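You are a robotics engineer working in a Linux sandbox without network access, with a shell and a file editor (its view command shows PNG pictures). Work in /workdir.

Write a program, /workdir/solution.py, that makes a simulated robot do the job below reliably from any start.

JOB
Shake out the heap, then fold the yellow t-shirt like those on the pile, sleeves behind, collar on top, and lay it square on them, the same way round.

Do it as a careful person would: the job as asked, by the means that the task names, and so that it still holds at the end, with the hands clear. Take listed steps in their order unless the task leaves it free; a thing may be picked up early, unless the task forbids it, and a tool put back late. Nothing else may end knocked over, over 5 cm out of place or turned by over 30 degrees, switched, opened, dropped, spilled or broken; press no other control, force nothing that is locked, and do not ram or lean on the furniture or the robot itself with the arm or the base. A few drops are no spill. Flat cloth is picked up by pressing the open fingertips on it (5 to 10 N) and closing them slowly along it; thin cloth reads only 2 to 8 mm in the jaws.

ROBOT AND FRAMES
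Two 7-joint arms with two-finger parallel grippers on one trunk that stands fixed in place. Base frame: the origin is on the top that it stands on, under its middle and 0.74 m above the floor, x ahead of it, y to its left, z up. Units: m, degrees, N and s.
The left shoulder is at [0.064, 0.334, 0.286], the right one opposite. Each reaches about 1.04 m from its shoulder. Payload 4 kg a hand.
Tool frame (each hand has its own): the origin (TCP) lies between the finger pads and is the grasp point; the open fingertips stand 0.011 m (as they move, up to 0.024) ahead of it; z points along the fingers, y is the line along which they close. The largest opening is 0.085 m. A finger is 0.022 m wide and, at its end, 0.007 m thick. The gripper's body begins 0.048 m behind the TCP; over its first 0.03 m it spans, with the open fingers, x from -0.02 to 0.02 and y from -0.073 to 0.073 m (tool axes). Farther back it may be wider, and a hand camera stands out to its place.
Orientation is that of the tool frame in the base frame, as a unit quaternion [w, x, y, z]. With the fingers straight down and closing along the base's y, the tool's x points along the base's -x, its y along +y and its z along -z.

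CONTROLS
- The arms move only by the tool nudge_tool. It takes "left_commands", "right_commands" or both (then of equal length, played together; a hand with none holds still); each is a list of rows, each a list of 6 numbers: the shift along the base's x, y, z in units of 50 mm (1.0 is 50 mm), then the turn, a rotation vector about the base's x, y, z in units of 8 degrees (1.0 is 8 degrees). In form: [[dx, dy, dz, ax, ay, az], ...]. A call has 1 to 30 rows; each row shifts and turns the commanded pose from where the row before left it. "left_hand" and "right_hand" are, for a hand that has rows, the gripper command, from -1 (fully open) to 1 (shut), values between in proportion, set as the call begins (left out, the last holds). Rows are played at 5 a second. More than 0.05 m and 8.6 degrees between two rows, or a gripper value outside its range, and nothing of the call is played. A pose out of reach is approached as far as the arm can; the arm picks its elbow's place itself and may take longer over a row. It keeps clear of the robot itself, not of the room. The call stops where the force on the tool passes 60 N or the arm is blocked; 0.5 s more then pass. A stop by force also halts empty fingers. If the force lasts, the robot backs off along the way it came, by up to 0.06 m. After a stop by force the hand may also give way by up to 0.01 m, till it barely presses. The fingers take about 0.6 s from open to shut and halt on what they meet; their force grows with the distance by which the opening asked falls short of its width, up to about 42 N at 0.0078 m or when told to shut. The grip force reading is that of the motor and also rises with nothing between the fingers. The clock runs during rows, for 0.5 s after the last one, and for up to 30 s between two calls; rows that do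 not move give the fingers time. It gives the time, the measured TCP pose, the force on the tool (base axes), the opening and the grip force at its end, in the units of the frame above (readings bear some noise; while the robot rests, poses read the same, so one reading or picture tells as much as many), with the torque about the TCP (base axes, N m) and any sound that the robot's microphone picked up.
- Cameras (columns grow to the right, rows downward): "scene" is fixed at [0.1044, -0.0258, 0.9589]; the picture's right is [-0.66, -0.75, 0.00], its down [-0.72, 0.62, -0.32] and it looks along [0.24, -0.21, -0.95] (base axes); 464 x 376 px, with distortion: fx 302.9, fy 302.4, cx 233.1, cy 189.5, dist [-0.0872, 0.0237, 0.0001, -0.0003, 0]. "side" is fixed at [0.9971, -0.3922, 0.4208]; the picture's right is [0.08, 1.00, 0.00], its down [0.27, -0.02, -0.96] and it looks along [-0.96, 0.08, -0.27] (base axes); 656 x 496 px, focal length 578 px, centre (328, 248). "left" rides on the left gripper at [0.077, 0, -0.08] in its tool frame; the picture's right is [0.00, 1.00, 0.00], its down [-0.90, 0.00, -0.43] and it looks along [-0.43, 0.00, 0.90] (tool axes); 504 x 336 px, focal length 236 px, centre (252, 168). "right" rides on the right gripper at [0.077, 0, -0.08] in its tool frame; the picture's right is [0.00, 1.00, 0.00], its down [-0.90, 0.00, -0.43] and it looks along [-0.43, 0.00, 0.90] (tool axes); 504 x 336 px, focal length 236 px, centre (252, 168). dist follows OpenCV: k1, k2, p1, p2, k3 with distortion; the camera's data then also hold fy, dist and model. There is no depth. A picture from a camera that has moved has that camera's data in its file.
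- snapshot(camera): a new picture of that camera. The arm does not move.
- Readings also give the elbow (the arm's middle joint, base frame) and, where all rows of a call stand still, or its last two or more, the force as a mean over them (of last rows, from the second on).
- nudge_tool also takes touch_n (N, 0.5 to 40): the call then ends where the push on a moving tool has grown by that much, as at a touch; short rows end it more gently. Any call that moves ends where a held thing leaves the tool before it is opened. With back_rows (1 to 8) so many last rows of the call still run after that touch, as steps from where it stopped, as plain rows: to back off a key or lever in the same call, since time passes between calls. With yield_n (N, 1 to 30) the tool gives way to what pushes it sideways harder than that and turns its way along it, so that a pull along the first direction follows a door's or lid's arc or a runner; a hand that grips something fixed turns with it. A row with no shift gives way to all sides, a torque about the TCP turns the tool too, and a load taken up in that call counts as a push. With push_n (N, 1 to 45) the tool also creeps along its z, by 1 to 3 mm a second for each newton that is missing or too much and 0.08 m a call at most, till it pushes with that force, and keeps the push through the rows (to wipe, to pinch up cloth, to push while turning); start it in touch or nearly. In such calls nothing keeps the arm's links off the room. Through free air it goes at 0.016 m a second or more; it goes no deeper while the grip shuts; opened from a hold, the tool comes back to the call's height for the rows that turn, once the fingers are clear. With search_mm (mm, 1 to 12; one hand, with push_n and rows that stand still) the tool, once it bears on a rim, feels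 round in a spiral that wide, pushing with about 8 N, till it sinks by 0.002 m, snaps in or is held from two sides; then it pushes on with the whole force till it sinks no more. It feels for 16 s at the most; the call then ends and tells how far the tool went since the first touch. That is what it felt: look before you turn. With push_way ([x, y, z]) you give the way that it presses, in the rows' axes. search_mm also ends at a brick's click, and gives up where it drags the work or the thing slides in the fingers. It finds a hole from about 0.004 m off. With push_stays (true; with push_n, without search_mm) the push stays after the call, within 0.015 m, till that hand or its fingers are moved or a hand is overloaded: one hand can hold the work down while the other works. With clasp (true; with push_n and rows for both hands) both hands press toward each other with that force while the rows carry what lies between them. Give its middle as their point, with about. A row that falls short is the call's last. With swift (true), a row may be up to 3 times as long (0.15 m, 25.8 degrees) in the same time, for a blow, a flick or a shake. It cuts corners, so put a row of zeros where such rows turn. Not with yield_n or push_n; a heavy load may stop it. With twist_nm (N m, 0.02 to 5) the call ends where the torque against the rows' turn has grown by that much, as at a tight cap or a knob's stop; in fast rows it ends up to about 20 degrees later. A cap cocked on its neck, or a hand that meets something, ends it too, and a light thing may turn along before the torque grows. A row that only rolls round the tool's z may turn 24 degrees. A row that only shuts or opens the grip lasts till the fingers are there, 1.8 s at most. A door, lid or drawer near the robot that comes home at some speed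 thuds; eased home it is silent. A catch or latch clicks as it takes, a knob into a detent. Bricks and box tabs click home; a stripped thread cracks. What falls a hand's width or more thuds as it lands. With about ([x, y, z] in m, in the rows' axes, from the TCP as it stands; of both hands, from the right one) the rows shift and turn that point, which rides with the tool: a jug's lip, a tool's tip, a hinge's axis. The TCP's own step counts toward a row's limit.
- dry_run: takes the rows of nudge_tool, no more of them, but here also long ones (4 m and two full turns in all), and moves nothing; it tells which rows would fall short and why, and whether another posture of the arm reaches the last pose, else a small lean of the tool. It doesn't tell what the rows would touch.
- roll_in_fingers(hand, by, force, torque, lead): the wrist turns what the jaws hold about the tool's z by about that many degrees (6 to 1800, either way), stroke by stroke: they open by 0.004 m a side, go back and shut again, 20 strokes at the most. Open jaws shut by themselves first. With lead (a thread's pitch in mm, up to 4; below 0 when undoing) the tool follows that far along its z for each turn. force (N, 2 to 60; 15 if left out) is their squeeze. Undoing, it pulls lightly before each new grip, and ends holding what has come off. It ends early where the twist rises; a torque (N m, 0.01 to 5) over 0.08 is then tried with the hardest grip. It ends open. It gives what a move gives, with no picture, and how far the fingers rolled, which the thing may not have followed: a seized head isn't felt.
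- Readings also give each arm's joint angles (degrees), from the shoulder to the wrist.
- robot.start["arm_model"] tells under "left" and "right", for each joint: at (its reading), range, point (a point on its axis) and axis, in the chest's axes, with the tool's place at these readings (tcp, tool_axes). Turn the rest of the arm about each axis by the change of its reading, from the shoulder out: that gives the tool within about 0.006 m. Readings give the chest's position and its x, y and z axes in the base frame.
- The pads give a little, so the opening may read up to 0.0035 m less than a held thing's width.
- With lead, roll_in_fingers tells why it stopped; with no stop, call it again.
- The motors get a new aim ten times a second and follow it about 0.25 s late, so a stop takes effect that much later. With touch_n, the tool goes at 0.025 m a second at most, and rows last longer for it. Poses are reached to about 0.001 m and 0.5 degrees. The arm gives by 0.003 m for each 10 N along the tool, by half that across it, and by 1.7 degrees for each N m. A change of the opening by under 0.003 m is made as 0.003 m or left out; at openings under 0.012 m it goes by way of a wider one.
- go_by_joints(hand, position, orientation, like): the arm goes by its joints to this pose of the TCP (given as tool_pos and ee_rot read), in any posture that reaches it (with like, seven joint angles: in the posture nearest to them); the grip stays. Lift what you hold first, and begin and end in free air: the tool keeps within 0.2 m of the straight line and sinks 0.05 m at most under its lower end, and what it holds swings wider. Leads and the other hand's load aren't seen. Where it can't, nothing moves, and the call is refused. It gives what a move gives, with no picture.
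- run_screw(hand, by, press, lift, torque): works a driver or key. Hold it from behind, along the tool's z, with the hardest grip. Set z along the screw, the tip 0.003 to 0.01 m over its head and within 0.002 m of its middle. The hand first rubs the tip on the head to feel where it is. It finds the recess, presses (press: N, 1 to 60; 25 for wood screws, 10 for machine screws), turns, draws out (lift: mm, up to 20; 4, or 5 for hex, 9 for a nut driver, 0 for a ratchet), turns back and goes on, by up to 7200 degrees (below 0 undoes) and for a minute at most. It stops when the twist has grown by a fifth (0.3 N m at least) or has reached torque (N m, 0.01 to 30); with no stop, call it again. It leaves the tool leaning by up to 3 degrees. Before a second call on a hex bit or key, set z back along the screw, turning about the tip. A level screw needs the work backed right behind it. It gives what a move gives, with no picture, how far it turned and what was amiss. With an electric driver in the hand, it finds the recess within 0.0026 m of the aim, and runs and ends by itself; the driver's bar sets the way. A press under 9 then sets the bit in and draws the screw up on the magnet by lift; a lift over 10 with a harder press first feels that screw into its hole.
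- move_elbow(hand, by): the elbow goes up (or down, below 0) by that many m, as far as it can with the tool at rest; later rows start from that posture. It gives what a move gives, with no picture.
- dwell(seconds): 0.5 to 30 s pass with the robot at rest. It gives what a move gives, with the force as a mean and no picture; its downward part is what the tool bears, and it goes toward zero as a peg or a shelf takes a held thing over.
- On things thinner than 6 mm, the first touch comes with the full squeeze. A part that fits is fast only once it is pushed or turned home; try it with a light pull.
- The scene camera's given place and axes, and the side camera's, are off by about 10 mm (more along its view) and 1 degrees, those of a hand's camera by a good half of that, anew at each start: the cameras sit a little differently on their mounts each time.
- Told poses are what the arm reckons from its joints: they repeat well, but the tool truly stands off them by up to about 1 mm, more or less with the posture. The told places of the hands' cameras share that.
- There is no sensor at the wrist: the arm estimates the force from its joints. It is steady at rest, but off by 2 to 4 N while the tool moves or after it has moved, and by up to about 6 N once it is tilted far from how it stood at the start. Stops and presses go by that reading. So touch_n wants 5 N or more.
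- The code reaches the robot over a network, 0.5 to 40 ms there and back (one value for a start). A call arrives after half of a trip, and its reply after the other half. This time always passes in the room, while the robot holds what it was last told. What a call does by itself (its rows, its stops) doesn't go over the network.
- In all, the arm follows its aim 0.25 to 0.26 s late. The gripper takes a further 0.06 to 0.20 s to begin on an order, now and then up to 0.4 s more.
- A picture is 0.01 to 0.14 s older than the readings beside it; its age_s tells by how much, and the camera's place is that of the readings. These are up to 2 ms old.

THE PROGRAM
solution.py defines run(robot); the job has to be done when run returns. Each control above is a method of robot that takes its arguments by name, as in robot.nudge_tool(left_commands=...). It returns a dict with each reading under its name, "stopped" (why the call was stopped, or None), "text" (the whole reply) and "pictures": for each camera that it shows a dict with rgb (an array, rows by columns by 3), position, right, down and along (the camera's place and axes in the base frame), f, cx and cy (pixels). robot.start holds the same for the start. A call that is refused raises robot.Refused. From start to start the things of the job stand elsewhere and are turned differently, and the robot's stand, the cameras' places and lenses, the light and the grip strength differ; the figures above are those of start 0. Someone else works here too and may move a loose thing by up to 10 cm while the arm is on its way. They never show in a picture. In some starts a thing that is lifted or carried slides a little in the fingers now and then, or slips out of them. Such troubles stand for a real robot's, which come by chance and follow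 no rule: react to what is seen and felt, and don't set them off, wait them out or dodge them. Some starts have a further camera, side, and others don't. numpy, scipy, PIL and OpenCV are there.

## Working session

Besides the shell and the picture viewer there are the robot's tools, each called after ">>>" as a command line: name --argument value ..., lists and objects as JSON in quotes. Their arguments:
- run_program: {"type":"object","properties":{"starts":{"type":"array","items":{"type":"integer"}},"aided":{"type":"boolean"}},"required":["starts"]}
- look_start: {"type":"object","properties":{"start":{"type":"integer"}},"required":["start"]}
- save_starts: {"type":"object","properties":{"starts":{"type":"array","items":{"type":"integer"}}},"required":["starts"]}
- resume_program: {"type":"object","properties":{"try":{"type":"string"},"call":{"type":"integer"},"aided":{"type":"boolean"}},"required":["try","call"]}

Start 0 reads:
time: 0.0
left_tool_pos: [0.4521, -0.0817, 0.3231]
left_ee_rot: [0.0, 0.001, 1.0, -0.001]
left_ft_force: [-0.2, 0.0, -0.1]
left_moment: [0.01, -0.03, 0.0]
left_opening: 0.0853
left_grip_force: 0.0
left_joint angles: [41.8, 37.7, -10.4, 50.5, 6.3, 92.2, 130.2]
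left_elbow: [0.2551, 0.1629, 0.6188]
right_tool_pos: [0.4433, -0.6083, 0.2701]
right_ee_rot: [0.0, 0.0, 1.0, -0.001]
right_ft_force: [-0.1, -0.1, -0.1]
right_moment: [0.01, -0.01, 0.0]
right_opening: 0.0853
right_grip_force: 0.0
right_joint angles: [-22.7, 24.5, 20.4, 83.1, -8.6, 73.8, -136.2]
right_elbow: [0.2211, -0.404, 0.6681]
chest position: [-0.0, -0.0, 0.2859]
chest axes: [[1.0, -0.0002, 0.0], [0.0002, 1.0, 0.0], [0.0, 0.0, 1.0]]
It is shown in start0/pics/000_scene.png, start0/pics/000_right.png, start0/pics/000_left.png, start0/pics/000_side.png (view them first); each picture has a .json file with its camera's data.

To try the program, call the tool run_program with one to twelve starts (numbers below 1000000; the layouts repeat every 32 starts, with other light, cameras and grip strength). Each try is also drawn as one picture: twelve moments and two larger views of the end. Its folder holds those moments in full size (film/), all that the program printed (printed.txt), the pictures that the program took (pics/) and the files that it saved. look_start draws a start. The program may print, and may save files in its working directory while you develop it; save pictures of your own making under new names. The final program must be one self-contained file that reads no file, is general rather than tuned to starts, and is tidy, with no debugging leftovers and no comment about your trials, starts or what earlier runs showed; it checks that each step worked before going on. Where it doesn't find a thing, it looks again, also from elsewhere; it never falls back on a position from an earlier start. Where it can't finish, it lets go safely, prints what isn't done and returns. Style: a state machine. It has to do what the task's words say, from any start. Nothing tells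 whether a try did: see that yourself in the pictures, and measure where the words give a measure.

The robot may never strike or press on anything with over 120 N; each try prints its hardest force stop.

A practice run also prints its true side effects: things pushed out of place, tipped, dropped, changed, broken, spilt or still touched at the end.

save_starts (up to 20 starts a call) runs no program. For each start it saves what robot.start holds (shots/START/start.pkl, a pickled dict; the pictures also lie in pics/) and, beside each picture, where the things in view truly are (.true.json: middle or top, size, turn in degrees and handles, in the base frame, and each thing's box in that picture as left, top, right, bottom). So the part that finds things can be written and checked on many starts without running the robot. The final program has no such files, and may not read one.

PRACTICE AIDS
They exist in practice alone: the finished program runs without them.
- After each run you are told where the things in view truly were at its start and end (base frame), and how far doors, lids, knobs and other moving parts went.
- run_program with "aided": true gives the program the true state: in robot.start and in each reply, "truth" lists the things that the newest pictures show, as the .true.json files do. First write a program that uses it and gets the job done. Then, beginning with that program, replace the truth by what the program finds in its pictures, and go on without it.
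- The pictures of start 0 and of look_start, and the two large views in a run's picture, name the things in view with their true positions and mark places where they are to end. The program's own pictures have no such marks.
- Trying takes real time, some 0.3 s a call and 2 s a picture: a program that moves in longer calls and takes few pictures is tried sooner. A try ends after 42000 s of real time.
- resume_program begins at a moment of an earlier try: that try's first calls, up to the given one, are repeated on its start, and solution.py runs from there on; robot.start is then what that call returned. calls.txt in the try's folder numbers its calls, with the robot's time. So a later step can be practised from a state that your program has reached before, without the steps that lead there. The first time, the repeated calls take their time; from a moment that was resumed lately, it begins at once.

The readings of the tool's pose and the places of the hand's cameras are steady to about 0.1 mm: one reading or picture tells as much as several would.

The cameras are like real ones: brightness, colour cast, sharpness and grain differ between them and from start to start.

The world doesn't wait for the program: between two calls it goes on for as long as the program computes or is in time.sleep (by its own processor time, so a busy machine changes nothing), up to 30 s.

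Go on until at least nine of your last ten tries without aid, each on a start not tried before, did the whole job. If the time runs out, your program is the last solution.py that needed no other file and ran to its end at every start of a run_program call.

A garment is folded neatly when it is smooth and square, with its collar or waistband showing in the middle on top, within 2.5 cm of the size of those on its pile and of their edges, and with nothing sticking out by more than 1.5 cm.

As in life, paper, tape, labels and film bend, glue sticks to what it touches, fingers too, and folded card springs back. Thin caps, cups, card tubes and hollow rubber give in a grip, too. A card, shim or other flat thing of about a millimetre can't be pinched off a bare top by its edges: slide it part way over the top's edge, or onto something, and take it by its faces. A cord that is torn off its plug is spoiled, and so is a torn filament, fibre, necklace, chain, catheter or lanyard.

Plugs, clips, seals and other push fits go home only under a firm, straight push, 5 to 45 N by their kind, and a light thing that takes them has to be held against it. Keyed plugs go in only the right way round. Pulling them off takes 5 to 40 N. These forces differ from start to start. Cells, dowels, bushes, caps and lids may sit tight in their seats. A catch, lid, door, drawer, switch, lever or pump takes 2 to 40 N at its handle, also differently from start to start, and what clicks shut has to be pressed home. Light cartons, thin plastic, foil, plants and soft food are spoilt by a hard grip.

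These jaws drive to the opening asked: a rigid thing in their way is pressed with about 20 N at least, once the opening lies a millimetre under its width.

```bash
cd /workdir; ls -laR . | head -50; cat start0/pics/*.json; nproc; free -g; python3 -V; pip list 2>/dev/null
```

```text
.:
total 16
drwxr-xr-x  4 agent agent 4096 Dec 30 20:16 .
drwxr-xr-x 22 root  root  4096 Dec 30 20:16 ..
drwxr-xr-x  2 agent agent 4096 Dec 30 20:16 pics
drwxr-xr-x  3 agent agent 4096 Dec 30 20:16 start0

./pics:
total 8
drwxr-xr-x 2 agent agent 4096 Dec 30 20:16 .
drwxr-xr-x 4 agent agent 4096 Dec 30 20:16 ..

./start0:
total 12
drwxr-xr-x 3 agent agent 4096 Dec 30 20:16 .
drwxr-xr-x 4 agent agent 4096 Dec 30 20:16 ..
drwxr-xr-x 2 agent agent 4096 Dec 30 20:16 pics

./start0/pics:
total 1168
drwxr-xr-x 2 agent agent   4096 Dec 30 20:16 .
drwxr-xr-x 3 agent agent   4096 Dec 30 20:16 ..
-rw-r--r-- 1 agent agent    195 Jan  1  1970 000_left.json
-rw-r--r-- 1 agent agent 214791 Jan  1  1970 000_left.png
-rw-r--r-- 1 agent agent    193 Jan  1  1970 000_right.json
-rw-r--r-- 1 agent agent 259569 Jan  1  1970 000_right.png
-rw-r--r-- 1 agent agent    277 Jan  1  1970 000_scene.json
-rw-r--r-- 1 agent agent 242338 Jan  1  1970 000_scene.png
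-rw-r--r-- 1 agent agent    197 Jan  1  1970 000_side.json
-rw-r--r-- 1 agent agent 443583 Jan  1  1970 000_side.png
{"position": [0.3749, -0.081, 0.403], "right": [0.0006, 1.0, 0.0002], "down": [0.9035, -0.0005, 0.4286], "along": [0.4286, -0.0001, -0.9035], "f": 235.8, "cx": 252.0, "cy": 168.0, "age_s": 0.031}{"position": [0.3666, -0.6074, 0.35], "right": [-0.0012, 1.0, -0.0001], "down": [0.903, 0.0012, 0.4296], "along": [0.4296, 0.0004, -0.903], "f": 235.8, "cx": 252.0, "cy": 168.0, "age_s": 0.029}{"position": [0.1044, -0.0258, 0.9589], "right": [-0.6563, -0.7545, 0.0], "down": [-0.7153, 0.6222, -0.3181], "along": [0.24, -0.2088, -0.9481], "f": 302.9, "cx": 233.1, "cy": 189.5, "fy": 302.4, "dist": [-0.0872, 0.0237, 0.0001, -0.0003, 0], "model": "radial", "age_s": 0.023}{"position": [0.9971, -0.3922, 0.4208], "right": [0.079, 0.9969, 0.0], "down": [0.2693, -0.0213, -0.9628], "along": [-0.9598, 0.0761, -0.2701], "f": 577.9, "cx": 328.0, "cy": 248.0, "age_s": 0.024}2
               total        used        free      shared  buff/cache   available
Mem:               3           0           3           0           0           3
Swap:              0           0           0
Python 3.13.15
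```

View /workdir/start0/pics/000_scene.png

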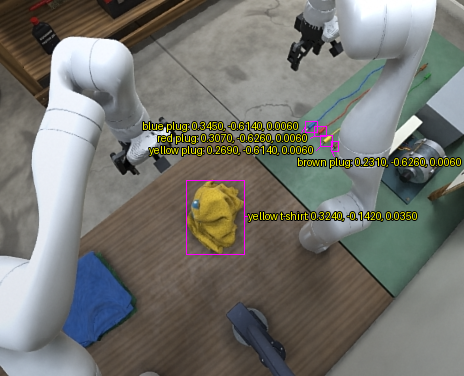

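View /workdir/start0/pics/000_right.png

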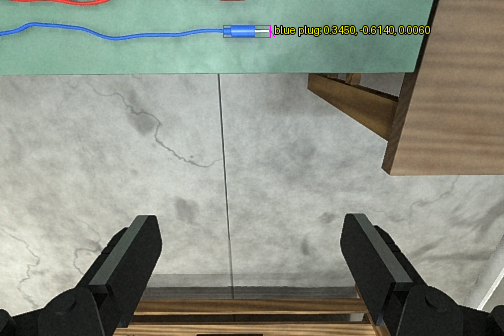

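View /workdir/start0/pics/000_left.png

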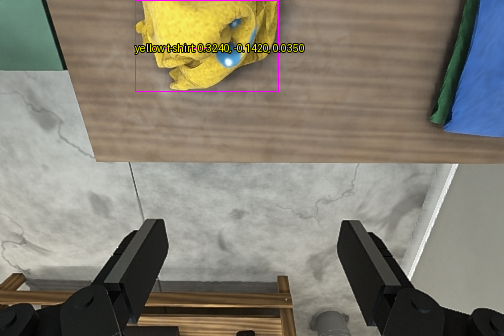

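View /workdir/start0/pics/000_side.png

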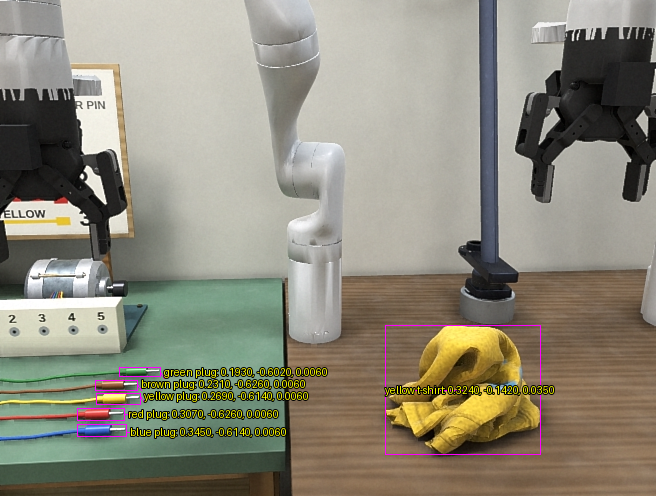

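>>> save_starts --starts '[0,1,2,3,4,5,6,7,8,9,10,11,12,13,14,15]'

```text
shots/0: start.pkl, pics/000_scene.true.json, pics/000_right.true.json, pics/000_left.true.json, pics/000_side.true.json
shots/1: start.pkl, pics/000_scene.true.json, pics/000_right.true.json, pics/000_left.true.json, pics/000_side.true.json
shots/2: start.pkl, pics/000_scene.true.json, pics/000_right.true.json, pics/000_left.true.json, pics/000_side.true.json
shots/3: start.pkl, pics/000_scene.true.json, pics/000_right.true.json, pics/000_left.true.json, pics/000_side.true.json
shots/4: start.pkl, pics/000_scene.true.json, pics/000_right.true.json, pics/000_left.true.json, pics/000_side.true.json
shots/5: start.pkl, pics/000_scene.true.json, pics/000_right.true.json, pics/000_left.true.json, pics/000_side.true.json
shots/6: start.pkl, pics/000_scene.true.json, pics/000_right.true.json, pics/000_left.true.json, pics/000_side.true.json
shots/7: start.pkl, pics/000_scene.true.json, pics/000_right.true.json, pics/000_left.true.json, pics/000_side.true.json
shots/8: start.pkl, pics/000_scene.true.json, pics/000_right.true.json, pics/000_left.true.json, pics/000_side.true.json
shots/9: start.pkl, pics/000_scene.true.json, pics/000_right.true.json, pics/000_left.true.json, pics/000_side.true.json
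shots/10: start.pkl, pics/000_scene.true.json, pics/000_right.true.json, pics/000_left.true.json, pics/000_side.true.json
shots/11: start.pkl, pics/000_scene.true.json, pics/000_right.true.json, pics/000_left.true.json, pics/000_side.true.json
shots/12: start.pkl, pics/000_scene.true.json, pics/000_right.true.json, pics/000_left.true.json, pics/000_side.true.json
shots/13: start.pkl, pics/000_scene.true.json, pics/000_right.true.json, pics/000_left.true.json, pics/000_side.true.json
shots/14: start.pkl, pics/000_scene.true.json, pics/000_right.true.json, pics/000_left.true.json, pics/000_side.true.json
shots/15: start.pkl, pics/000_scene.true.json, pics/000_right.true.json, pics/000_left.true.json, pics/000_side.true.json
```

>>> look_start --start 1

```text
time: 0.0
left_tool_pos: [0.4559, -0.0593, 0.376]
left_ee_rot: [0.0, 0.0, 1.0, 0.0]
left_ft_force: [-0.1, 0.0, -0.2]
left_moment: [0.0, 0.0, -0.01]
left_opening: 0.0851
left_grip_force: 0.0
left_joint angles: [45.8, 35.8, 3.5, 43.5, -2.1, 100.8, 136.7]
left_elbow: [0.2361, 0.1571, 0.6269]
right_tool_pos: [0.3576, -0.5149, 0.3354]
right_ee_rot: [0.0, 0.0, 1.0, 0.0]
right_ft_force: [0.2, 0.0, 0.0]
right_moment: [-0.01, 0.04, 0.02]
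right_opening: 0.0851
right_grip_force: 0.0
right_joint angles: [-4.9, 5.6, 30.4, 96.1, -2.8, 79.2, -144.2]
right_elbow: [0.103, -0.34, 0.7042]
chest position: [-0.0001, -0.0, 0.2859]
chest axes: [[1.0, 0.0, 0.0], [0.0, 1.0, 0.0], [0.0, 0.0, 1.0]]
pictures: runs/002_start1/pics/000_scene.png, runs/002_start1/pics/000_right.png, runs/002_start1/pics/000_left.png, runs/002_start1/pics/000_side.png
```

>>> save_starts --starts '[16,17,18,19,20,21,22,23,24,25,26,27,28,29,30,31]'

```text
shots/16: start.pkl, pics/000_scene.true.json, pics/000_right.true.json, pics/000_left.true.json, pics/000_side.true.json
shots/17: start.pkl, pics/000_scene.true.json, pics/000_right.true.json, pics/000_left.true.json, pics/000_side.true.json
shots/18: start.pkl, pics/000_scene.true.json, pics/000_right.true.json, pics/000_left.true.json, pics/000_side.true.json
shots/19: start.pkl, pics/000_scene.true.json, pics/000_right.true.json, pics/000_left.true.json, pics/000_side.true.json
shots/20: start.pkl, pics/000_scene.true.json, pics/000_right.true.json, pics/000_left.true.json, pics/000_side.true.json
shots/21: start.pkl, pics/000_scene.true.json, pics/000_right.true.json, pics/000_left.true.json, pics/000_side.true.json
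shots/22: start.pkl, pics/000_scene.true.json, pics/000_right.true.json, pics/000_left.true.json, pics/000_side.true.json
shots/23: start.pkl, pics/000_scene.true.json, pics/000_right.true.json, pics/000_left.true.json, pics/000_side.true.json
shots/24: start.pkl, pics/000_scene.true.json, pics/000_right.true.json, pics/000_left.true.json, pics/000_side.true.json
shots/25: start.pkl, pics/000_scene.true.json, pics/000_right.true.json, pics/000_left.true.json, pics/000_side.true.json
shots/26: start.pkl, pics/000_scene.true.json, pics/000_right.true.json, pics/000_left.true.json, pics/000_side.true.json
shots/27: start.pkl, pics/000_scene.true.json, pics/000_right.true.json, pics/000_left.true.json, pics/000_side.true.json
shots/28: start.pkl, pics/000_scene.true.json, pics/000_right.true.json, pics/000_left.true.json, pics/000_side.true.json
shots/29: start.pkl, pics/000_scene.true.json, pics/000_right.true.json, pics/000_left.true.json, pics/000_side.true.json
shots/30: start.pkl, pics/000_scene.true.json, pics/000_right.true.json, pics/000_left.true.json, pics/000_side.true.json
shots/31: start.pkl, pics/000_scene.true.json, pics/000_right.true.json, pics/000_left.true.json, pics/000_side.true.json
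```

```bash
cd /workdir; ls -R shots/0; cat shots/0/pics/000_scene.true.json; echo; cat shots/1/pics/000_scene.true.json; echo; python3 -c "
import pickle
s=pickle.load(open('shots/0/start.pkl','rb'))
for k,v in s.items():
    if k=='pictures':
        for c,p in v.items(): print(c,{a:(b if a!='rgb' else b.shape) for a,b in p.items()})
    else: print(k,v)
"; python3 -c "
import numpy, scipy, cv2, PIL; print(numpy.__version__, scipy.__version__, cv2.__version__, PIL.__version__)
import pkgutil; print([m.name for m in pkgutil.iter_modules() if 'site-packages' in str(m.module_finder)])"; which gcc g++ cc clang
```

```text
shots/0:
pics
start.pkl

shots/0/pics:
000_left.json
000_left.png
000_left.true.json
000_right.json
000_right.png
000_right.true.json
000_scene.json
000_scene.png
000_scene.true.json
000_side.json
000_side.png
000_side.true.json
{"time_s": 0.0, "things": [{"name": "yellow t-shirt", "centre": [0.324, -0.142, 0.035], "corners": [[0.422, -0.208, 0.01], [0.362, -0.057, 0.01], [0.215, -0.074, 0.004], [0.296, -0.242, 0.006]], "top_z": 0.127, "own_corners": [[0.243, -0.138, 0.002], [0.319, -0.119, 0.001], [0.341, -0.24, 0.001], [0.263, -0.069, 0.003]], "lies_open": 0.17, "neck": [0.415, -0.195, 0.002], "box": [186, 180, 244, 254]}, {"name": "blue plug", "centre": [0.345, -0.614, 0.006], "size": [0.013, 0.013, 0.058], "yaw": 90.0, "tilt": 90, "foot_top_z": [0.0, 0.013], "box": [305, 121, 317, 132]}, {"name": "red plug", "centre": [0.307, -0.626, 0.006], "size": [0.013, 0.013, 0.058], "yaw": 90.0, "tilt": 90, "foot_top_z": [0.0, 0.013], "box": [314, 126, 326, 136]}, {"name": "yellow plug", "centre": [0.269, -0.614, 0.006], "size": [0.013, 0.013, 0.058], "yaw": 90.0, "tilt": 90, "foot_top_z": [0.0, 0.013], "box": [320, 135, 332, 146]}, {"name": "brown plug", "centre":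 [0.231, -0.626, 0.006], "size": [0.013, 0.013, 0.058], "yaw": 90.0, "tilt": 90, "foot_top_z": [0.0, 0.013], "box": [331, 141, 338, 151]}, {"name": "green plug", "centre": [0.193, -0.602, 0.006], "size": [0.013, 0.013, 0.058], "yaw": 90.0, "tilt": 90, "foot_top_z": [0.0, 0.013]}]}
{"time_s": 0.0, "things": [{"name": "yellow t-shirt", "centre": [0.325, -0.164, 0.037], "corners": [[0.422, -0.163, 0.066], [0.304, -0.04, 0.01], [0.218, -0.166, 0.003], [0.345, -0.263, 0.014]], "top_z": 0.119, "own_corners": [[0.337, -0.232, 0.002], [0.307, -0.187, 0.002], [0.315, -0.054, 0.001], [0.388, -0.178, 0.005]], "lies_open": 0.16, "neck": [0.332, -0.13, 0.058], "box": [151, 147, 234, 230]}, {"name": "blue plug", "centre": [0.345, -0.614, 0.006], "size": [0.013, 0.013, 0.058], "yaw": 90.0, "tilt": 90, "foot_top_z": [0.0, 0.013]}, {"name": "red plug", "centre": [0.307, -0.626, 0.006], "size": [0.013, 0.013, 0.058], "yaw": 90.0, "tilt": 90, "foot_top_z": [0.0, 0.013]}, {"name": "yellow plug", "centre": [0.269, -0.614, 0.006], "size": [0.013, 0.013, 0.058], "yaw": 90.0, "tilt": 90, "foot_top_z": [0.0, 0.013]}, {"name": "brown plug", "centre": [0.231, -0.626, 0.006], "size": [0.013, 0.013, 0.058], "yaw": 90.0, "tilt": 90, "foot_top_z": [0.0, 0.013], "box": [372, 255, 384, 261]}, {"name": "green plug", "centre": [0.193, -0.602, 0.006], "size": [0.013, 0.013, 0.058], "yaw": 90.0, "tilt": 90, "foot_top_z": [0.0, 0.013], "box": [359, 267, 374, 274]}, {"name": "folded blue t-shirt", "centre": [0.373, 0.204, 0.031], "size": [0.215, 0.244, 0.021], "yaw": 84.0, "tilt": 0, "foot_top_z": [0.021, 0.041], "box": [20, 102, 114, 196]}]}
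stopped None
text time: 0.0
left_tool_pos: [0.4521, -0.0817, 0.3231]
left_ee_rot: [0.0, 0.001, 1.0, -0.001]
left_ft_force: [-0.2, 0.0, -0.1]
left_moment: [0.01, -0.03, 0.0]
left_opening: 0.0853
left_grip_force: 0.0
left_joint angles: [41.8, 37.7, -10.4, 50.5, 6.3, 92.2, 130.2]
left_elbow: [0.2551, 0.1629, 0.6188]
right_tool_pos: [0.4433, -0.6083, 0.2701]
right_ee_rot: [0.0, 0.0, 1.0, -0.001]
right_ft_force: [-0.1, -0.1, -0.1]
right_moment: [0.01, -0.01, 0.0]
right_opening: 0.0853
right_grip_force: 0.0
right_joint angles: [-22.7, 24.5, 20.4, 83.1, -8.6, 73.8, -136.2]
right_elbow: [0.2211, -0.404, 0.6681]
chest position: [-0.0, -0.0, 0.2859]
chest axes: [[1.0, -0.0002, 0.0], [0.0002, 1.0, 0.0], [0.0, 0.0, 1.0]]
time 0.0
left_tool_pos [0.4521, -0.0817, 0.3231]
left_ee_rot [0.0, 0.001, 1.0, -0.001]
left_ft_force [-0.2, 0.0, -0.1]
left_moment [0.01, -0.03, 0.0]
left_opening 0.0853
left_grip_force 0.0
left_joint angles [41.8, 37.7, -10.4, 50.5, 6.3, 92.2, 130.2]
left_elbow [0.2551, 0.1629, 0.6188]
right_tool_pos [0.4433, -0.6083, 0.2701]
right_ee_rot [0.0, 0.0, 1.0, -0.001]
right_ft_force [-0.1, -0.1, -0.1]
right_moment [0.01, -0.01, 0.0]
right_opening 0.0853
right_grip_force 0.0
right_joint angles [-22.7, 24.5, 20.4, 83.1, -8.6, 73.8, -136.2]
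right_elbow [0.2211, -0.404, 0.6681]
chest position [-0.0, -0.0, 0.2859]
chest axes [[1.0, -0.0002, 0.0], [0.0002, 1.0, 0.0], [0.0, 0.0, 1.0]]
scene {'position': array([ 0.1044, -0.0258,  0.9589]), 'right': array([-0.6563, -0.7545,  0.    ]), 'down': array([-0.7153,  0.6222, -0.3181]), 'along': array([ 0.24  , -0.2088, -0.9481]), 'f': 302.9, 'cx': 233.1, 'cy': 189.5, 'fy': 302.4, 'dist': array([-0.0872,  0.0237,  0.0001, -0.0003,  0.    ]), 'model': 'radial', 'age_s': 0.023, 'rgb': (376, 464, 3)}
right {'position': array([ 0.3666, -0.6074,  0.35  ]), 'right': array([-1.2e-03,  1.0e+00, -1.0e-04]), 'down': array([0.903 , 0.0012, 0.4296]), 'along': array([ 4.296e-01,  4.000e-04, -9.030e-01]), 'f': 235.8, 'cx': 252.0, 'cy': 168.0, 'age_s': 0.029, 'rgb': (336, 504, 3)}
left {'position': array([ 0.3749, -0.081 ,  0.403 ]), 'right': array([6.e-04, 1.e+00, 2.e-04]), 'down': array([ 9.035e-01, -5.000e-04,  4.286e-01]), 'along': array([ 4.286e-01, -1.000e-04, -9.035e-01]), 'f': 235.8, 'cx': 252.0, 'cy': 168.0, 'age_s': 0.031, 'rgb': (336, 504, 3)}
side {'position': array([ 0.9971, -0.3922,  0.4208]), 'right': array([0.079 , 0.9969, 0.    ]), 'down': array([ 0.2693, -0.0213, -0.9628]), 'along': array([-0.9598,  0.0761, -0.2701]), 'f': 577.9, 'cx': 328.0, 'cy': 248.0, 'age_s': 0.024, 'rgb': (496, 656, 3)}
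arm_model {'left': {'at': [41.83, 37.7, -10.42, 50.45, 6.29, 92.25, 130.22], 'range': [[-175.0, 175.0], [-126.0, 126.0], [-175.0, 175.0], [2.0, 145.0], [-175.0, 175.0], [-117.0, 117.0], [-175.0, 175.0]], 'point': [[0.06, 0.33, -0.1283], [0.0636, 0.334, 0.0], [0.1637, 0.2529, 0.1665], [0.2547, 0.1631, 0.3336], [0.3841, -0.0002, 0.3427], [0.4522, -0.0812, 0.3469], [0.452, -0.0815, 0.1795]], 'axis': [[0.0, 0.0, -1.0], [0.6669, 0.7451, 0.0], [0.4557, -0.4079, 0.7912], [0.7625, 0.6374, -0.1106], [0.6442, -0.7638, 0.04], [0.7644, 0.6447, -0.0012], [-0.0004, -0.0013, -1.0]], 'slides': [False, False, False, False, False, False, False], 'tcp': [0.452, -0.0817, 0.0374], 'tool_axes': [[-1.0, 0.0013, 0.0004], [0.0013, 1.0, -0.0013], [-0.0004, -0.0013, -1.0]]}, 'right': {'at': [-22.7, 24.51, 20.41, 83.13, -8.63, 73.83, -136.16], 'range': [[-175.0, 175.0], [-126.0, 126.0], [-175.0, 175.0], [2.0, 145.0], [-175.0, 175.0], [-117.0, 117.0], [-175.0, 175.0]], 'point': [[0.06, -0.33, -0.1283], [0.0579, -0.335, 0.0], [0.136, -0.3745, 0.1915], [0.2207, -0.4035, 0.382], [0.3693, -0.5374, 0.3233], [0.4429, -0.6078, 0.2939], [0.4431, -0.6079, 0.1265]], 'axis': [[0.0, 0.0, 1.0], [0.3859, 0.9225, 0.0], [-0.3827, 0.1601, -0.9099], [0.6545, 0.7421, -0.1447], [-0.6932, 0.6654, 0.2771], [0.6924, 0.7215, -0.0006], [-0.0007, 0.0014, 1.0]], 'slides': [False, False, False, False, False, False, False], 'tcp': [0.4432, -0.6081, -0.0156], 'tool_axes': [[-1.0, -0.0004, -0.0006], [-0.0004, 1.0, -0.0014], [0.0007, -0.0014, -1.0]]}}
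2.3.5 1.16.1 4.12.0 12.3.0
['OpenGL', 'PIL', 'absl', 'etils', 'fsspec', 'glfw', 'importlib_resources', 'mujoco', 'numpy', 'scipy', 'typing_extensions', 'zipp']which: no gcc in (/usr/local/sbin:/usr/local/bin:/usr/sbin:/usr/bin:/sbin:/bin)
which: no g++ in (/usr/local/sbin:/usr/local/bin:/usr/sbin:/usr/bin:/sbin:/bin)
which: no cc in (/usr/local/sbin:/usr/local/bin:/usr/sbin:/usr/bin:/sbin:/bin)
which: no clang in (/usr/local/sbin:/usr/local/bin:/usr/sbin:/usr/bin:/sbin:/bin)
```

```bash
cd /workdir; mkdir -p dev view; cat > dev/montage.py <<'E'
import sys, pickle, numpy as np, cv2
from PIL import Image
def mont(ims, cols, scale=1.0, labels=None):
    h=max(i.shape[0] for i in ims); w=max(i.shape[1] for i in ims)
    rows=(len(ims)+cols-1)//cols
    M=np.zeros((rows*h,cols*w,3),np.uint8)
    for k,i in enumerate(ims):
        i=np.ascontiguousarray(i).copy()
        if labels: cv2.putText(i,str(labels[k]),(5,20),0,0.6,(255,0,0),2)
        M[k//cols*h:k//cols*h+i.shape[0],k%cols*w:k%cols*w+i.shape[1]]=i
    if scale!=1: M=cv2.resize(M,None,fx=scale,fy=scale,interpolation=cv2.INTER_AREA if scale<1 else cv2.INTER_CUBIC)
    return M
E
python3 - <<'E'
import sys; sys.path.insert(0,'dev')
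from montage import *
import json
S=[pickle.load(open(f'shots/{i}/start.pkl','rb')) for i in range(32)]
for a in (0,16):
    Image.fromarray(mont([s['pictures']['scene']['rgb'] for s in S[a:a+16]],4,1,list(range(a,a+16)))).save(f'view/scenes{a}.png')
for i,s in enumerate(S):
    th={}
    for c in s['pictures']:
        for t in json.load(open(f'shots/{i}/pics/000_{c}.true.json'))['things']: th[t['name']]=t
    p=s['pictures']['scene']
    print(i,list(s['pictures']),p['position'],p['along'],p['f'],p['rgb'].shape,s['left_tool_pos'],s['right_tool_pos'], s['arm_model']['left']['point'][0], s['chest position'])
    for n,t in th.items():
        if 'plug' not in n: print('     ',n,t['centre'],t.get('size'),t.get('yaw'),t.get('foot_top_z'),t.get('top_z'))
E
```

```text
0 ['scene', 'right', 'left', 'side'] [ 0.1044 -0.0258  0.9589] [ 0.24   -0.2088 -0.9481] 302.9 (376, 464, 3) [0.4521, -0.0817, 0.3231] [0.4433, -0.6083, 0.2701] [0.06, 0.33, -0.1283] [-0.0, -0.0, 0.2859]
      yellow t-shirt [0.324, -0.142, 0.035] None None None 0.127
1 ['scene', 'right', 'left', 'side'] [ 0.0175 -0.3016  0.9954] [ 0.3082  0.0544 -0.9498] 397.7 (376, 464, 3) [0.4559, -0.0593, 0.376] [0.3576, -0.5149, 0.3354] [0.06, 0.33, -0.1283] [-0.0001, -0.0, 0.2859]
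      yellow t-shirt [0.325, -0.164, 0.037] None None None 0.119
      folded blue t-shirt [0.373, 0.204, 0.031] [0.215, 0.244, 0.021] 84.0 [0.021, 0.041] None
2 ['scene', 'right', 'left', 'side'] [ 0.0923 -0.0479  0.988 ] [ 0.1589 -0.017  -0.9872] 358.1 (376, 464, 3) [0.4595, -0.0142, 0.3754] [0.5052, -0.5619, 0.2674] [0.06, 0.33, -0.1283] [-0.0, -0.0001, 0.2858]
      yellow t-shirt [0.325, -0.164, 0.037] None None None 0.119
3 ['scene', 'right', 'left', 'side'] [-0.0944 -0.1767  1.337 ] [ 0.2846 -0.0576 -0.9569] 461.3 (376, 464, 3) [0.4537, -0.0761, 0.3752] [0.3958, -0.5955, 0.3614] [0.06, 0.33, -0.1283] [0.0001, 0.0001, 0.2857]
      yellow t-shirt [0.305, -0.14, 0.037] None None None 0.119
4 ['scene', 'right', 'left', 'side'] [ 0.0666 -0.2825  0.9733] [ 0.2536  0.0711 -0.9647] 397.9 (376, 464, 3) [0.4539, -0.0754, 0.3495] [0.4372, -0.464, 0.298] [0.06, 0.33, -0.1283] [-0.0, 0.0, 0.2858]
      yellow t-shirt [0.305, -0.14, 0.037] None None None 0.119
5 ['scene', 'right', 'left', 'side'] [ 0.0393 -0.1625  0.9789] [ 0.2723  0.0433 -0.9612] 361.8 (376, 464, 3) [0.5398, -0.0647, 0.2981] [0.4175, -0.4685, 0.32] [0.06, 0.33, -0.1283] [-0.0, 0.0001, 0.2858]
      yellow t-shirt [0.305, -0.14, 0.037] None None None 0.119
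6 ['scene', 'right', 'left', 'side'] [ 0.079  -0.3635  1.0213] [ 0.3042  0.1705 -0.9372] 365.1 (376, 464, 3) [0.4585, -0.027, 0.3766] [0.4764, -0.5582, 0.2822] [0.06, 0.33, -0.1283] [-0.0, -0.0, 0.2858]
      yellow t-shirt [0.305, -0.14, 0.037] None None None 0.119
7 ['scene', 'right', 'left', 'side'] [ 0.1107 -0.3402  1.0434] [ 0.1014  0.2949 -0.9501] 461.3 (376, 464, 3) [0.4598, -0.0089, 0.3762] [0.414, -0.5587, 0.3647] [0.06, 0.33, -0.1283] [0.0, -0.0, 0.2859]
      yellow t-shirt [0.305, -0.14, 0.037] None None None 0.119
8 ['scene', 'right', 'left', 'side'] [ 0.0067 -0.262   0.9726] [ 0.2676  0.2376 -0.9338] 461.3 (376, 464, 3) [0.5362, -0.089, 0.2847] [0.3948, -0.4497, 0.29] [0.06, 0.33, -0.1283] [0.0, 0.0001, 0.2858]
      yellow t-shirt [0.305, -0.14, 0.037] None None None 0.119
9 ['scene', 'right', 'left', 'side'] [ 0.4962 -0.3876  0.9594] [-0.3366  0.3802 -0.8615] 461.3 (376, 464, 3) [0.4561, -0.0596, 0.3762] [0.4122, -0.5126, 0.3735] [0.06, 0.33, -0.1283] [0.0, 0.0001, 0.286]
      yellow t-shirt [0.306, -0.162, 0.035] None None None 0.128
10 ['scene', 'right', 'left', 'side'] [ 0.3103 -0.2065  1.0174] [-0.1258 -0.093  -0.9877] 341.8 (376, 464, 3) [0.4547, -0.0686, 0.3761] [0.3822, -0.5667, 0.3759] [0.06, 0.33, -0.1283] [0.0, -0.0, 0.2858]
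      yellow t-shirt [0.306, -0.162, 0.035] None None None 0.128
11 ['scene', 'right', 'left', 'side'] [ 0.0734 -0.1745  0.9982] [ 0.2149  0.1578 -0.9638] 417.8 (376, 464, 3) [0.5431, -0.0151, 0.2906] [0.4229, -0.4629, 0.3265] [0.06, 0.33, -0.1283] [0.0001, -0.0, 0.2856]
      yellow t-shirt [0.324, -0.142, 0.035] None None None 0.127
      folded blue t-shirt [0.296, 0.205, 0.031] [0.215, 0.244, 0.021] 97.0 [0.021, 0.041] None
      folded green t-shirt [0.284, 0.195, 0.01] [0.215, 0.244, 0.021] 95.0 [-0.002, 0.022] None
12 ['scene', 'right', 'left', 'side'] [ 0.108  -0.2281  1.0509] [ 0.1066  0.1986 -0.9743] 461.3 (376, 464, 3) [0.4597, -0.0101, 0.3761] [0.3955, -0.5835, 0.2991] [0.06, 0.33, -0.1283] [-0.0001, 0.0001, 0.2858]
      yellow t-shirt [0.324, -0.142, 0.035] None None None 0.127
      folded blue t-shirt [0.391, 0.222, 0.031] [0.215, 0.244, 0.021] 97.0 [0.021, 0.041] None
      folded green t-shirt [0.378, 0.213, 0.01] [0.215, 0.244, 0.021] 94.0 [-0.002, 0.022] None
13 ['scene', 'right', 'left', 'side'] [ 0.1312 -0.0614  0.9974] [ 0.1948 -0.074  -0.978 ] 309.9 (376, 464, 3) [0.5434, -0.0117, 0.2985] [0.3948, -0.4799, 0.3168] [0.06, 0.33, -0.1283] [0.0001, -0.0, 0.2858]
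      yellow t-shirt [0.325, -0.164, 0.037] None None None 0.119
14 ['scene', 'right', 'left', 'side'] [ 0.049  -0.0552  0.9508] [ 0.2804 -0.1956 -0.9397] 301.2 (376, 464, 3) [0.4512, -0.0896, 0.3185] [0.3813, -0.5561, 0.3759] [0.06, 0.33, -0.1283] [0.0, 0.0, 0.2857]
      yellow t-shirt [0.324, -0.142, 0.035] None None None 0.127
15 ['scene', 'right', 'left', 'side'] [ 0.1218 -0.0292  0.9704] [ 0.0564 -0.3185 -0.9462] 432.5 (376, 464, 3) [0.4584, -0.0365, 0.3638] [0.4073, -0.4761, 0.3103] [0.06, 0.33, -0.1283] [-0.0, 0.0001, 0.2857]
      yellow t-shirt [0.306, -0.162, 0.035] None None None 0.128
      folded blue t-shirt [0.302, 0.21, 0.031] [0.215, 0.244, 0.021] 93.0 [0.021, 0.041] None
16 ['scene', 'right', 'left', 'side'] [ 0.0979 -0.1184  0.9576] [ 0.133  -0.2033 -0.9701] 316.4 (376, 464, 3) [0.3694, -0.0696, 0.3587] [0.3599, -0.5139, 0.3445] [0.06, 0.33, -0.1283] [0.0, -0.0001, 0.2861]
      yellow t-shirt [0.325, -0.164, 0.037] None None None 0.119
17 ['scene', 'right', 'left', 'side'] [ 0.3365 -0.359   1.0221] [-0.2474  0.2769 -0.9285] 461.3 (376, 464, 3) [0.5435, -0.0129, 0.2893] [0.3788, -0.4996, 0.3403] [0.06, 0.33, -0.1283] [-0.0, 0.0001, 0.2858]
      yellow t-shirt [0.324, -0.142, 0.035] None None None 0.127
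18 ['scene', 'right', 'left', 'side'] [-0.0287 -0.1114  0.9763] [ 0.3027 -0.0301 -0.9526] 385.6 (376, 464, 3) [0.46, -0.0119, 0.3586] [0.4163, -0.5108, 0.3487] [0.06, 0.33, -0.1283] [-0.0002, 0.0001, 0.2856]
      yellow t-shirt [0.305, -0.14, 0.037] None None None 0.119
      folded blue t-shirt [0.378, 0.231, 0.031] [0.215, 0.244, 0.021] 99.0 [0.021, 0.041] None
      folded green t-shirt [0.366, 0.219, 0.01] [0.215, 0.244, 0.021] 97.0 [-0.002, 0.022] None
19 ['scene', 'right', 'left', 'side'] [-0.0513 -0.3006  0.9618] [ 0.4031  0.0936 -0.9104] 406.3 (376, 464, 3) [0.4588, -0.0367, 0.3696] [0.4233, -0.4628, 0.3512] [0.06, 0.33, -0.1283] [0.0001, -0.0001, 0.2858]
      yellow t-shirt [0.305, -0.14, 0.037] None None None 0.119
      folded blue t-shirt [0.307, 0.212, 0.031] [0.215, 0.244, 0.021] 80.0 [0.021, 0.041] None
20 ['scene', 'right', 'left', 'side'] [ 0.002  -0.292   0.9933] [ 0.3163  0.0379 -0.9479] 396.5 (376, 464, 3) [0.4564, -0.0561, 0.3759] [0.448, -0.5207, 0.3103] [0.06, 0.33, -0.1283] [0.0, 0.0002, 0.2857]
      yellow t-shirt [0.306, -0.162, 0.035] None None None 0.128
21 ['scene', 'right', 'left', 'side'] [ 0.0759 -0.2279  1.028 ] [ 0.1703  0.2165 -0.9613] 461.3 (376, 464, 3) [0.5432, -0.0058, 0.2853] [0.4345, -0.5431, 0.2861] [0.06, 0.33, -0.1283] [0.0, 0.0, 0.2857]
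      yellow t-shirt [0.305, -0.14, 0.037] None None None 0.119
22 ['scene', 'right', 'left', 'side'] [ 0.1178 -0.2779  1.0114] [ 0.0994  0.2294 -0.9683] 461.3 (376, 464, 3) [0.4582, -0.0336, 0.3762] [0.4063, -0.4777, 0.2738] [0.06, 0.33, -0.1283] [-0.0001, -0.0001, 0.2858]
      yellow t-shirt [0.305, -0.14, 0.037] None None None 0.119
23 ['scene', 'right', 'left', 'side'] [ 0.0484 -0.2873  1.0353] [ 0.1714  0.2642 -0.9491] 461.3 (376, 464, 3) [0.4586, -0.0286, 0.3738] [0.3747, -0.5796, 0.3222] [0.06, 0.33, -0.1283] [0.0, -0.0001, 0.2859]
      yellow t-shirt [0.324, -0.142, 0.035] None None None 0.127
24 ['scene', 'right', 'left', 'side'] [ 0.0263 -0.2303  1.0175] [ 0.2241  0.2087 -0.952 ] 461.3 (376, 464, 3) [0.4534, -0.0746, 0.3646] [0.414, -0.6283, 0.2869] [0.06, 0.33, -0.1283] [0.0, -0.0001, 0.286]
      yellow t-shirt [0.324, -0.142, 0.035] None None None 0.127
25 ['scene', 'right', 'left', 'side'] [ 0.1221 -0.2813  1.0432] [ 0.0899  0.2272 -0.9697] 461.3 (376, 464, 3) [0.4588, -0.0371, 0.3759] [0.3904, -0.58, 0.3382] [0.06, 0.33, -0.1283] [-0.0, 0.0, 0.2857]
      yellow t-shirt [0.305, -0.14, 0.037] None None None 0.119
26 ['scene', 'right', 'left', 'side'] [ 0.0985 -0.089   0.9581] [ 0.1078 -0.2431 -0.964 ] 348.7 (376, 464, 3) [0.4522, -0.0843, 0.3026] [0.3875, -0.493, 0.3188] [0.06, 0.33, -0.1283] [-0.0, 0.0, 0.2856]
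      yellow t-shirt [0.306, -0.162, 0.035] None None None 0.128
27 ['scene', 'right', 'left', 'side'] [ 0.1332 -0.2884  1.0568] [ 0.0761  0.2266 -0.971 ] 461.3 (376, 464, 3) [0.4575, -0.046, 0.3765] [0.406, -0.632, 0.3458] [0.06, 0.33, -0.1283] [-0.0, -0.0002, 0.2857]
      yellow t-shirt [0.306, -0.162, 0.035] None None None 0.128
28 ['scene', 'right', 'left', 'side'] [0.0855 0.0271 0.9773] [ 0.2604 -0.214  -0.9415] 327.4 (376, 464, 3) [0.4596, -0.0009, 0.376] [0.4413, -0.5102, 0.3175] [0.06, 0.33, -0.1283] [0.0001, -0.0002, 0.2858]
      yellow t-shirt [0.305, -0.14, 0.037] None None None 0.119
29 ['scene', 'right', 'left', 'side'] [ 0.1296 -0.1134  0.9933] [ 0.2461 -0.088  -0.9652] 257.7 (376, 464, 3) [0.539, -0.0636, 0.2851] [0.3865, -0.4878, 0.3055] [0.06, 0.33, -0.1283] [0.0, 0.0001, 0.2858]
      yellow t-shirt [0.306, -0.162, 0.035] None None None 0.128
30 ['scene', 'right', 'left', 'side'] [ 0.6208 -0.0934  1.3222] [-0.3103 -0.1826 -0.9329] 461.3 (376, 464, 3) [0.4595, -0.0135, 0.3762] [0.4527, -0.6011, 0.2672] [0.06, 0.33, -0.1283] [-0.0, -0.0003, 0.2859]
      yellow t-shirt [0.325, -0.164, 0.037] None None None 0.119
31 ['scene', 'right', 'left', 'side'] [ 0.2033 -0.104   1.0069] [-0.0222 -0.2339 -0.972 ] 451.7 (376, 464, 3) [0.5429, -0.0236, 0.3042] [0.4269, -0.4585, 0.3757] [0.06, 0.33, -0.1283] [-0.0, -0.0, 0.2859]
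      yellow t-shirt [0.324, -0.142, 0.035] None None None 0.127
```

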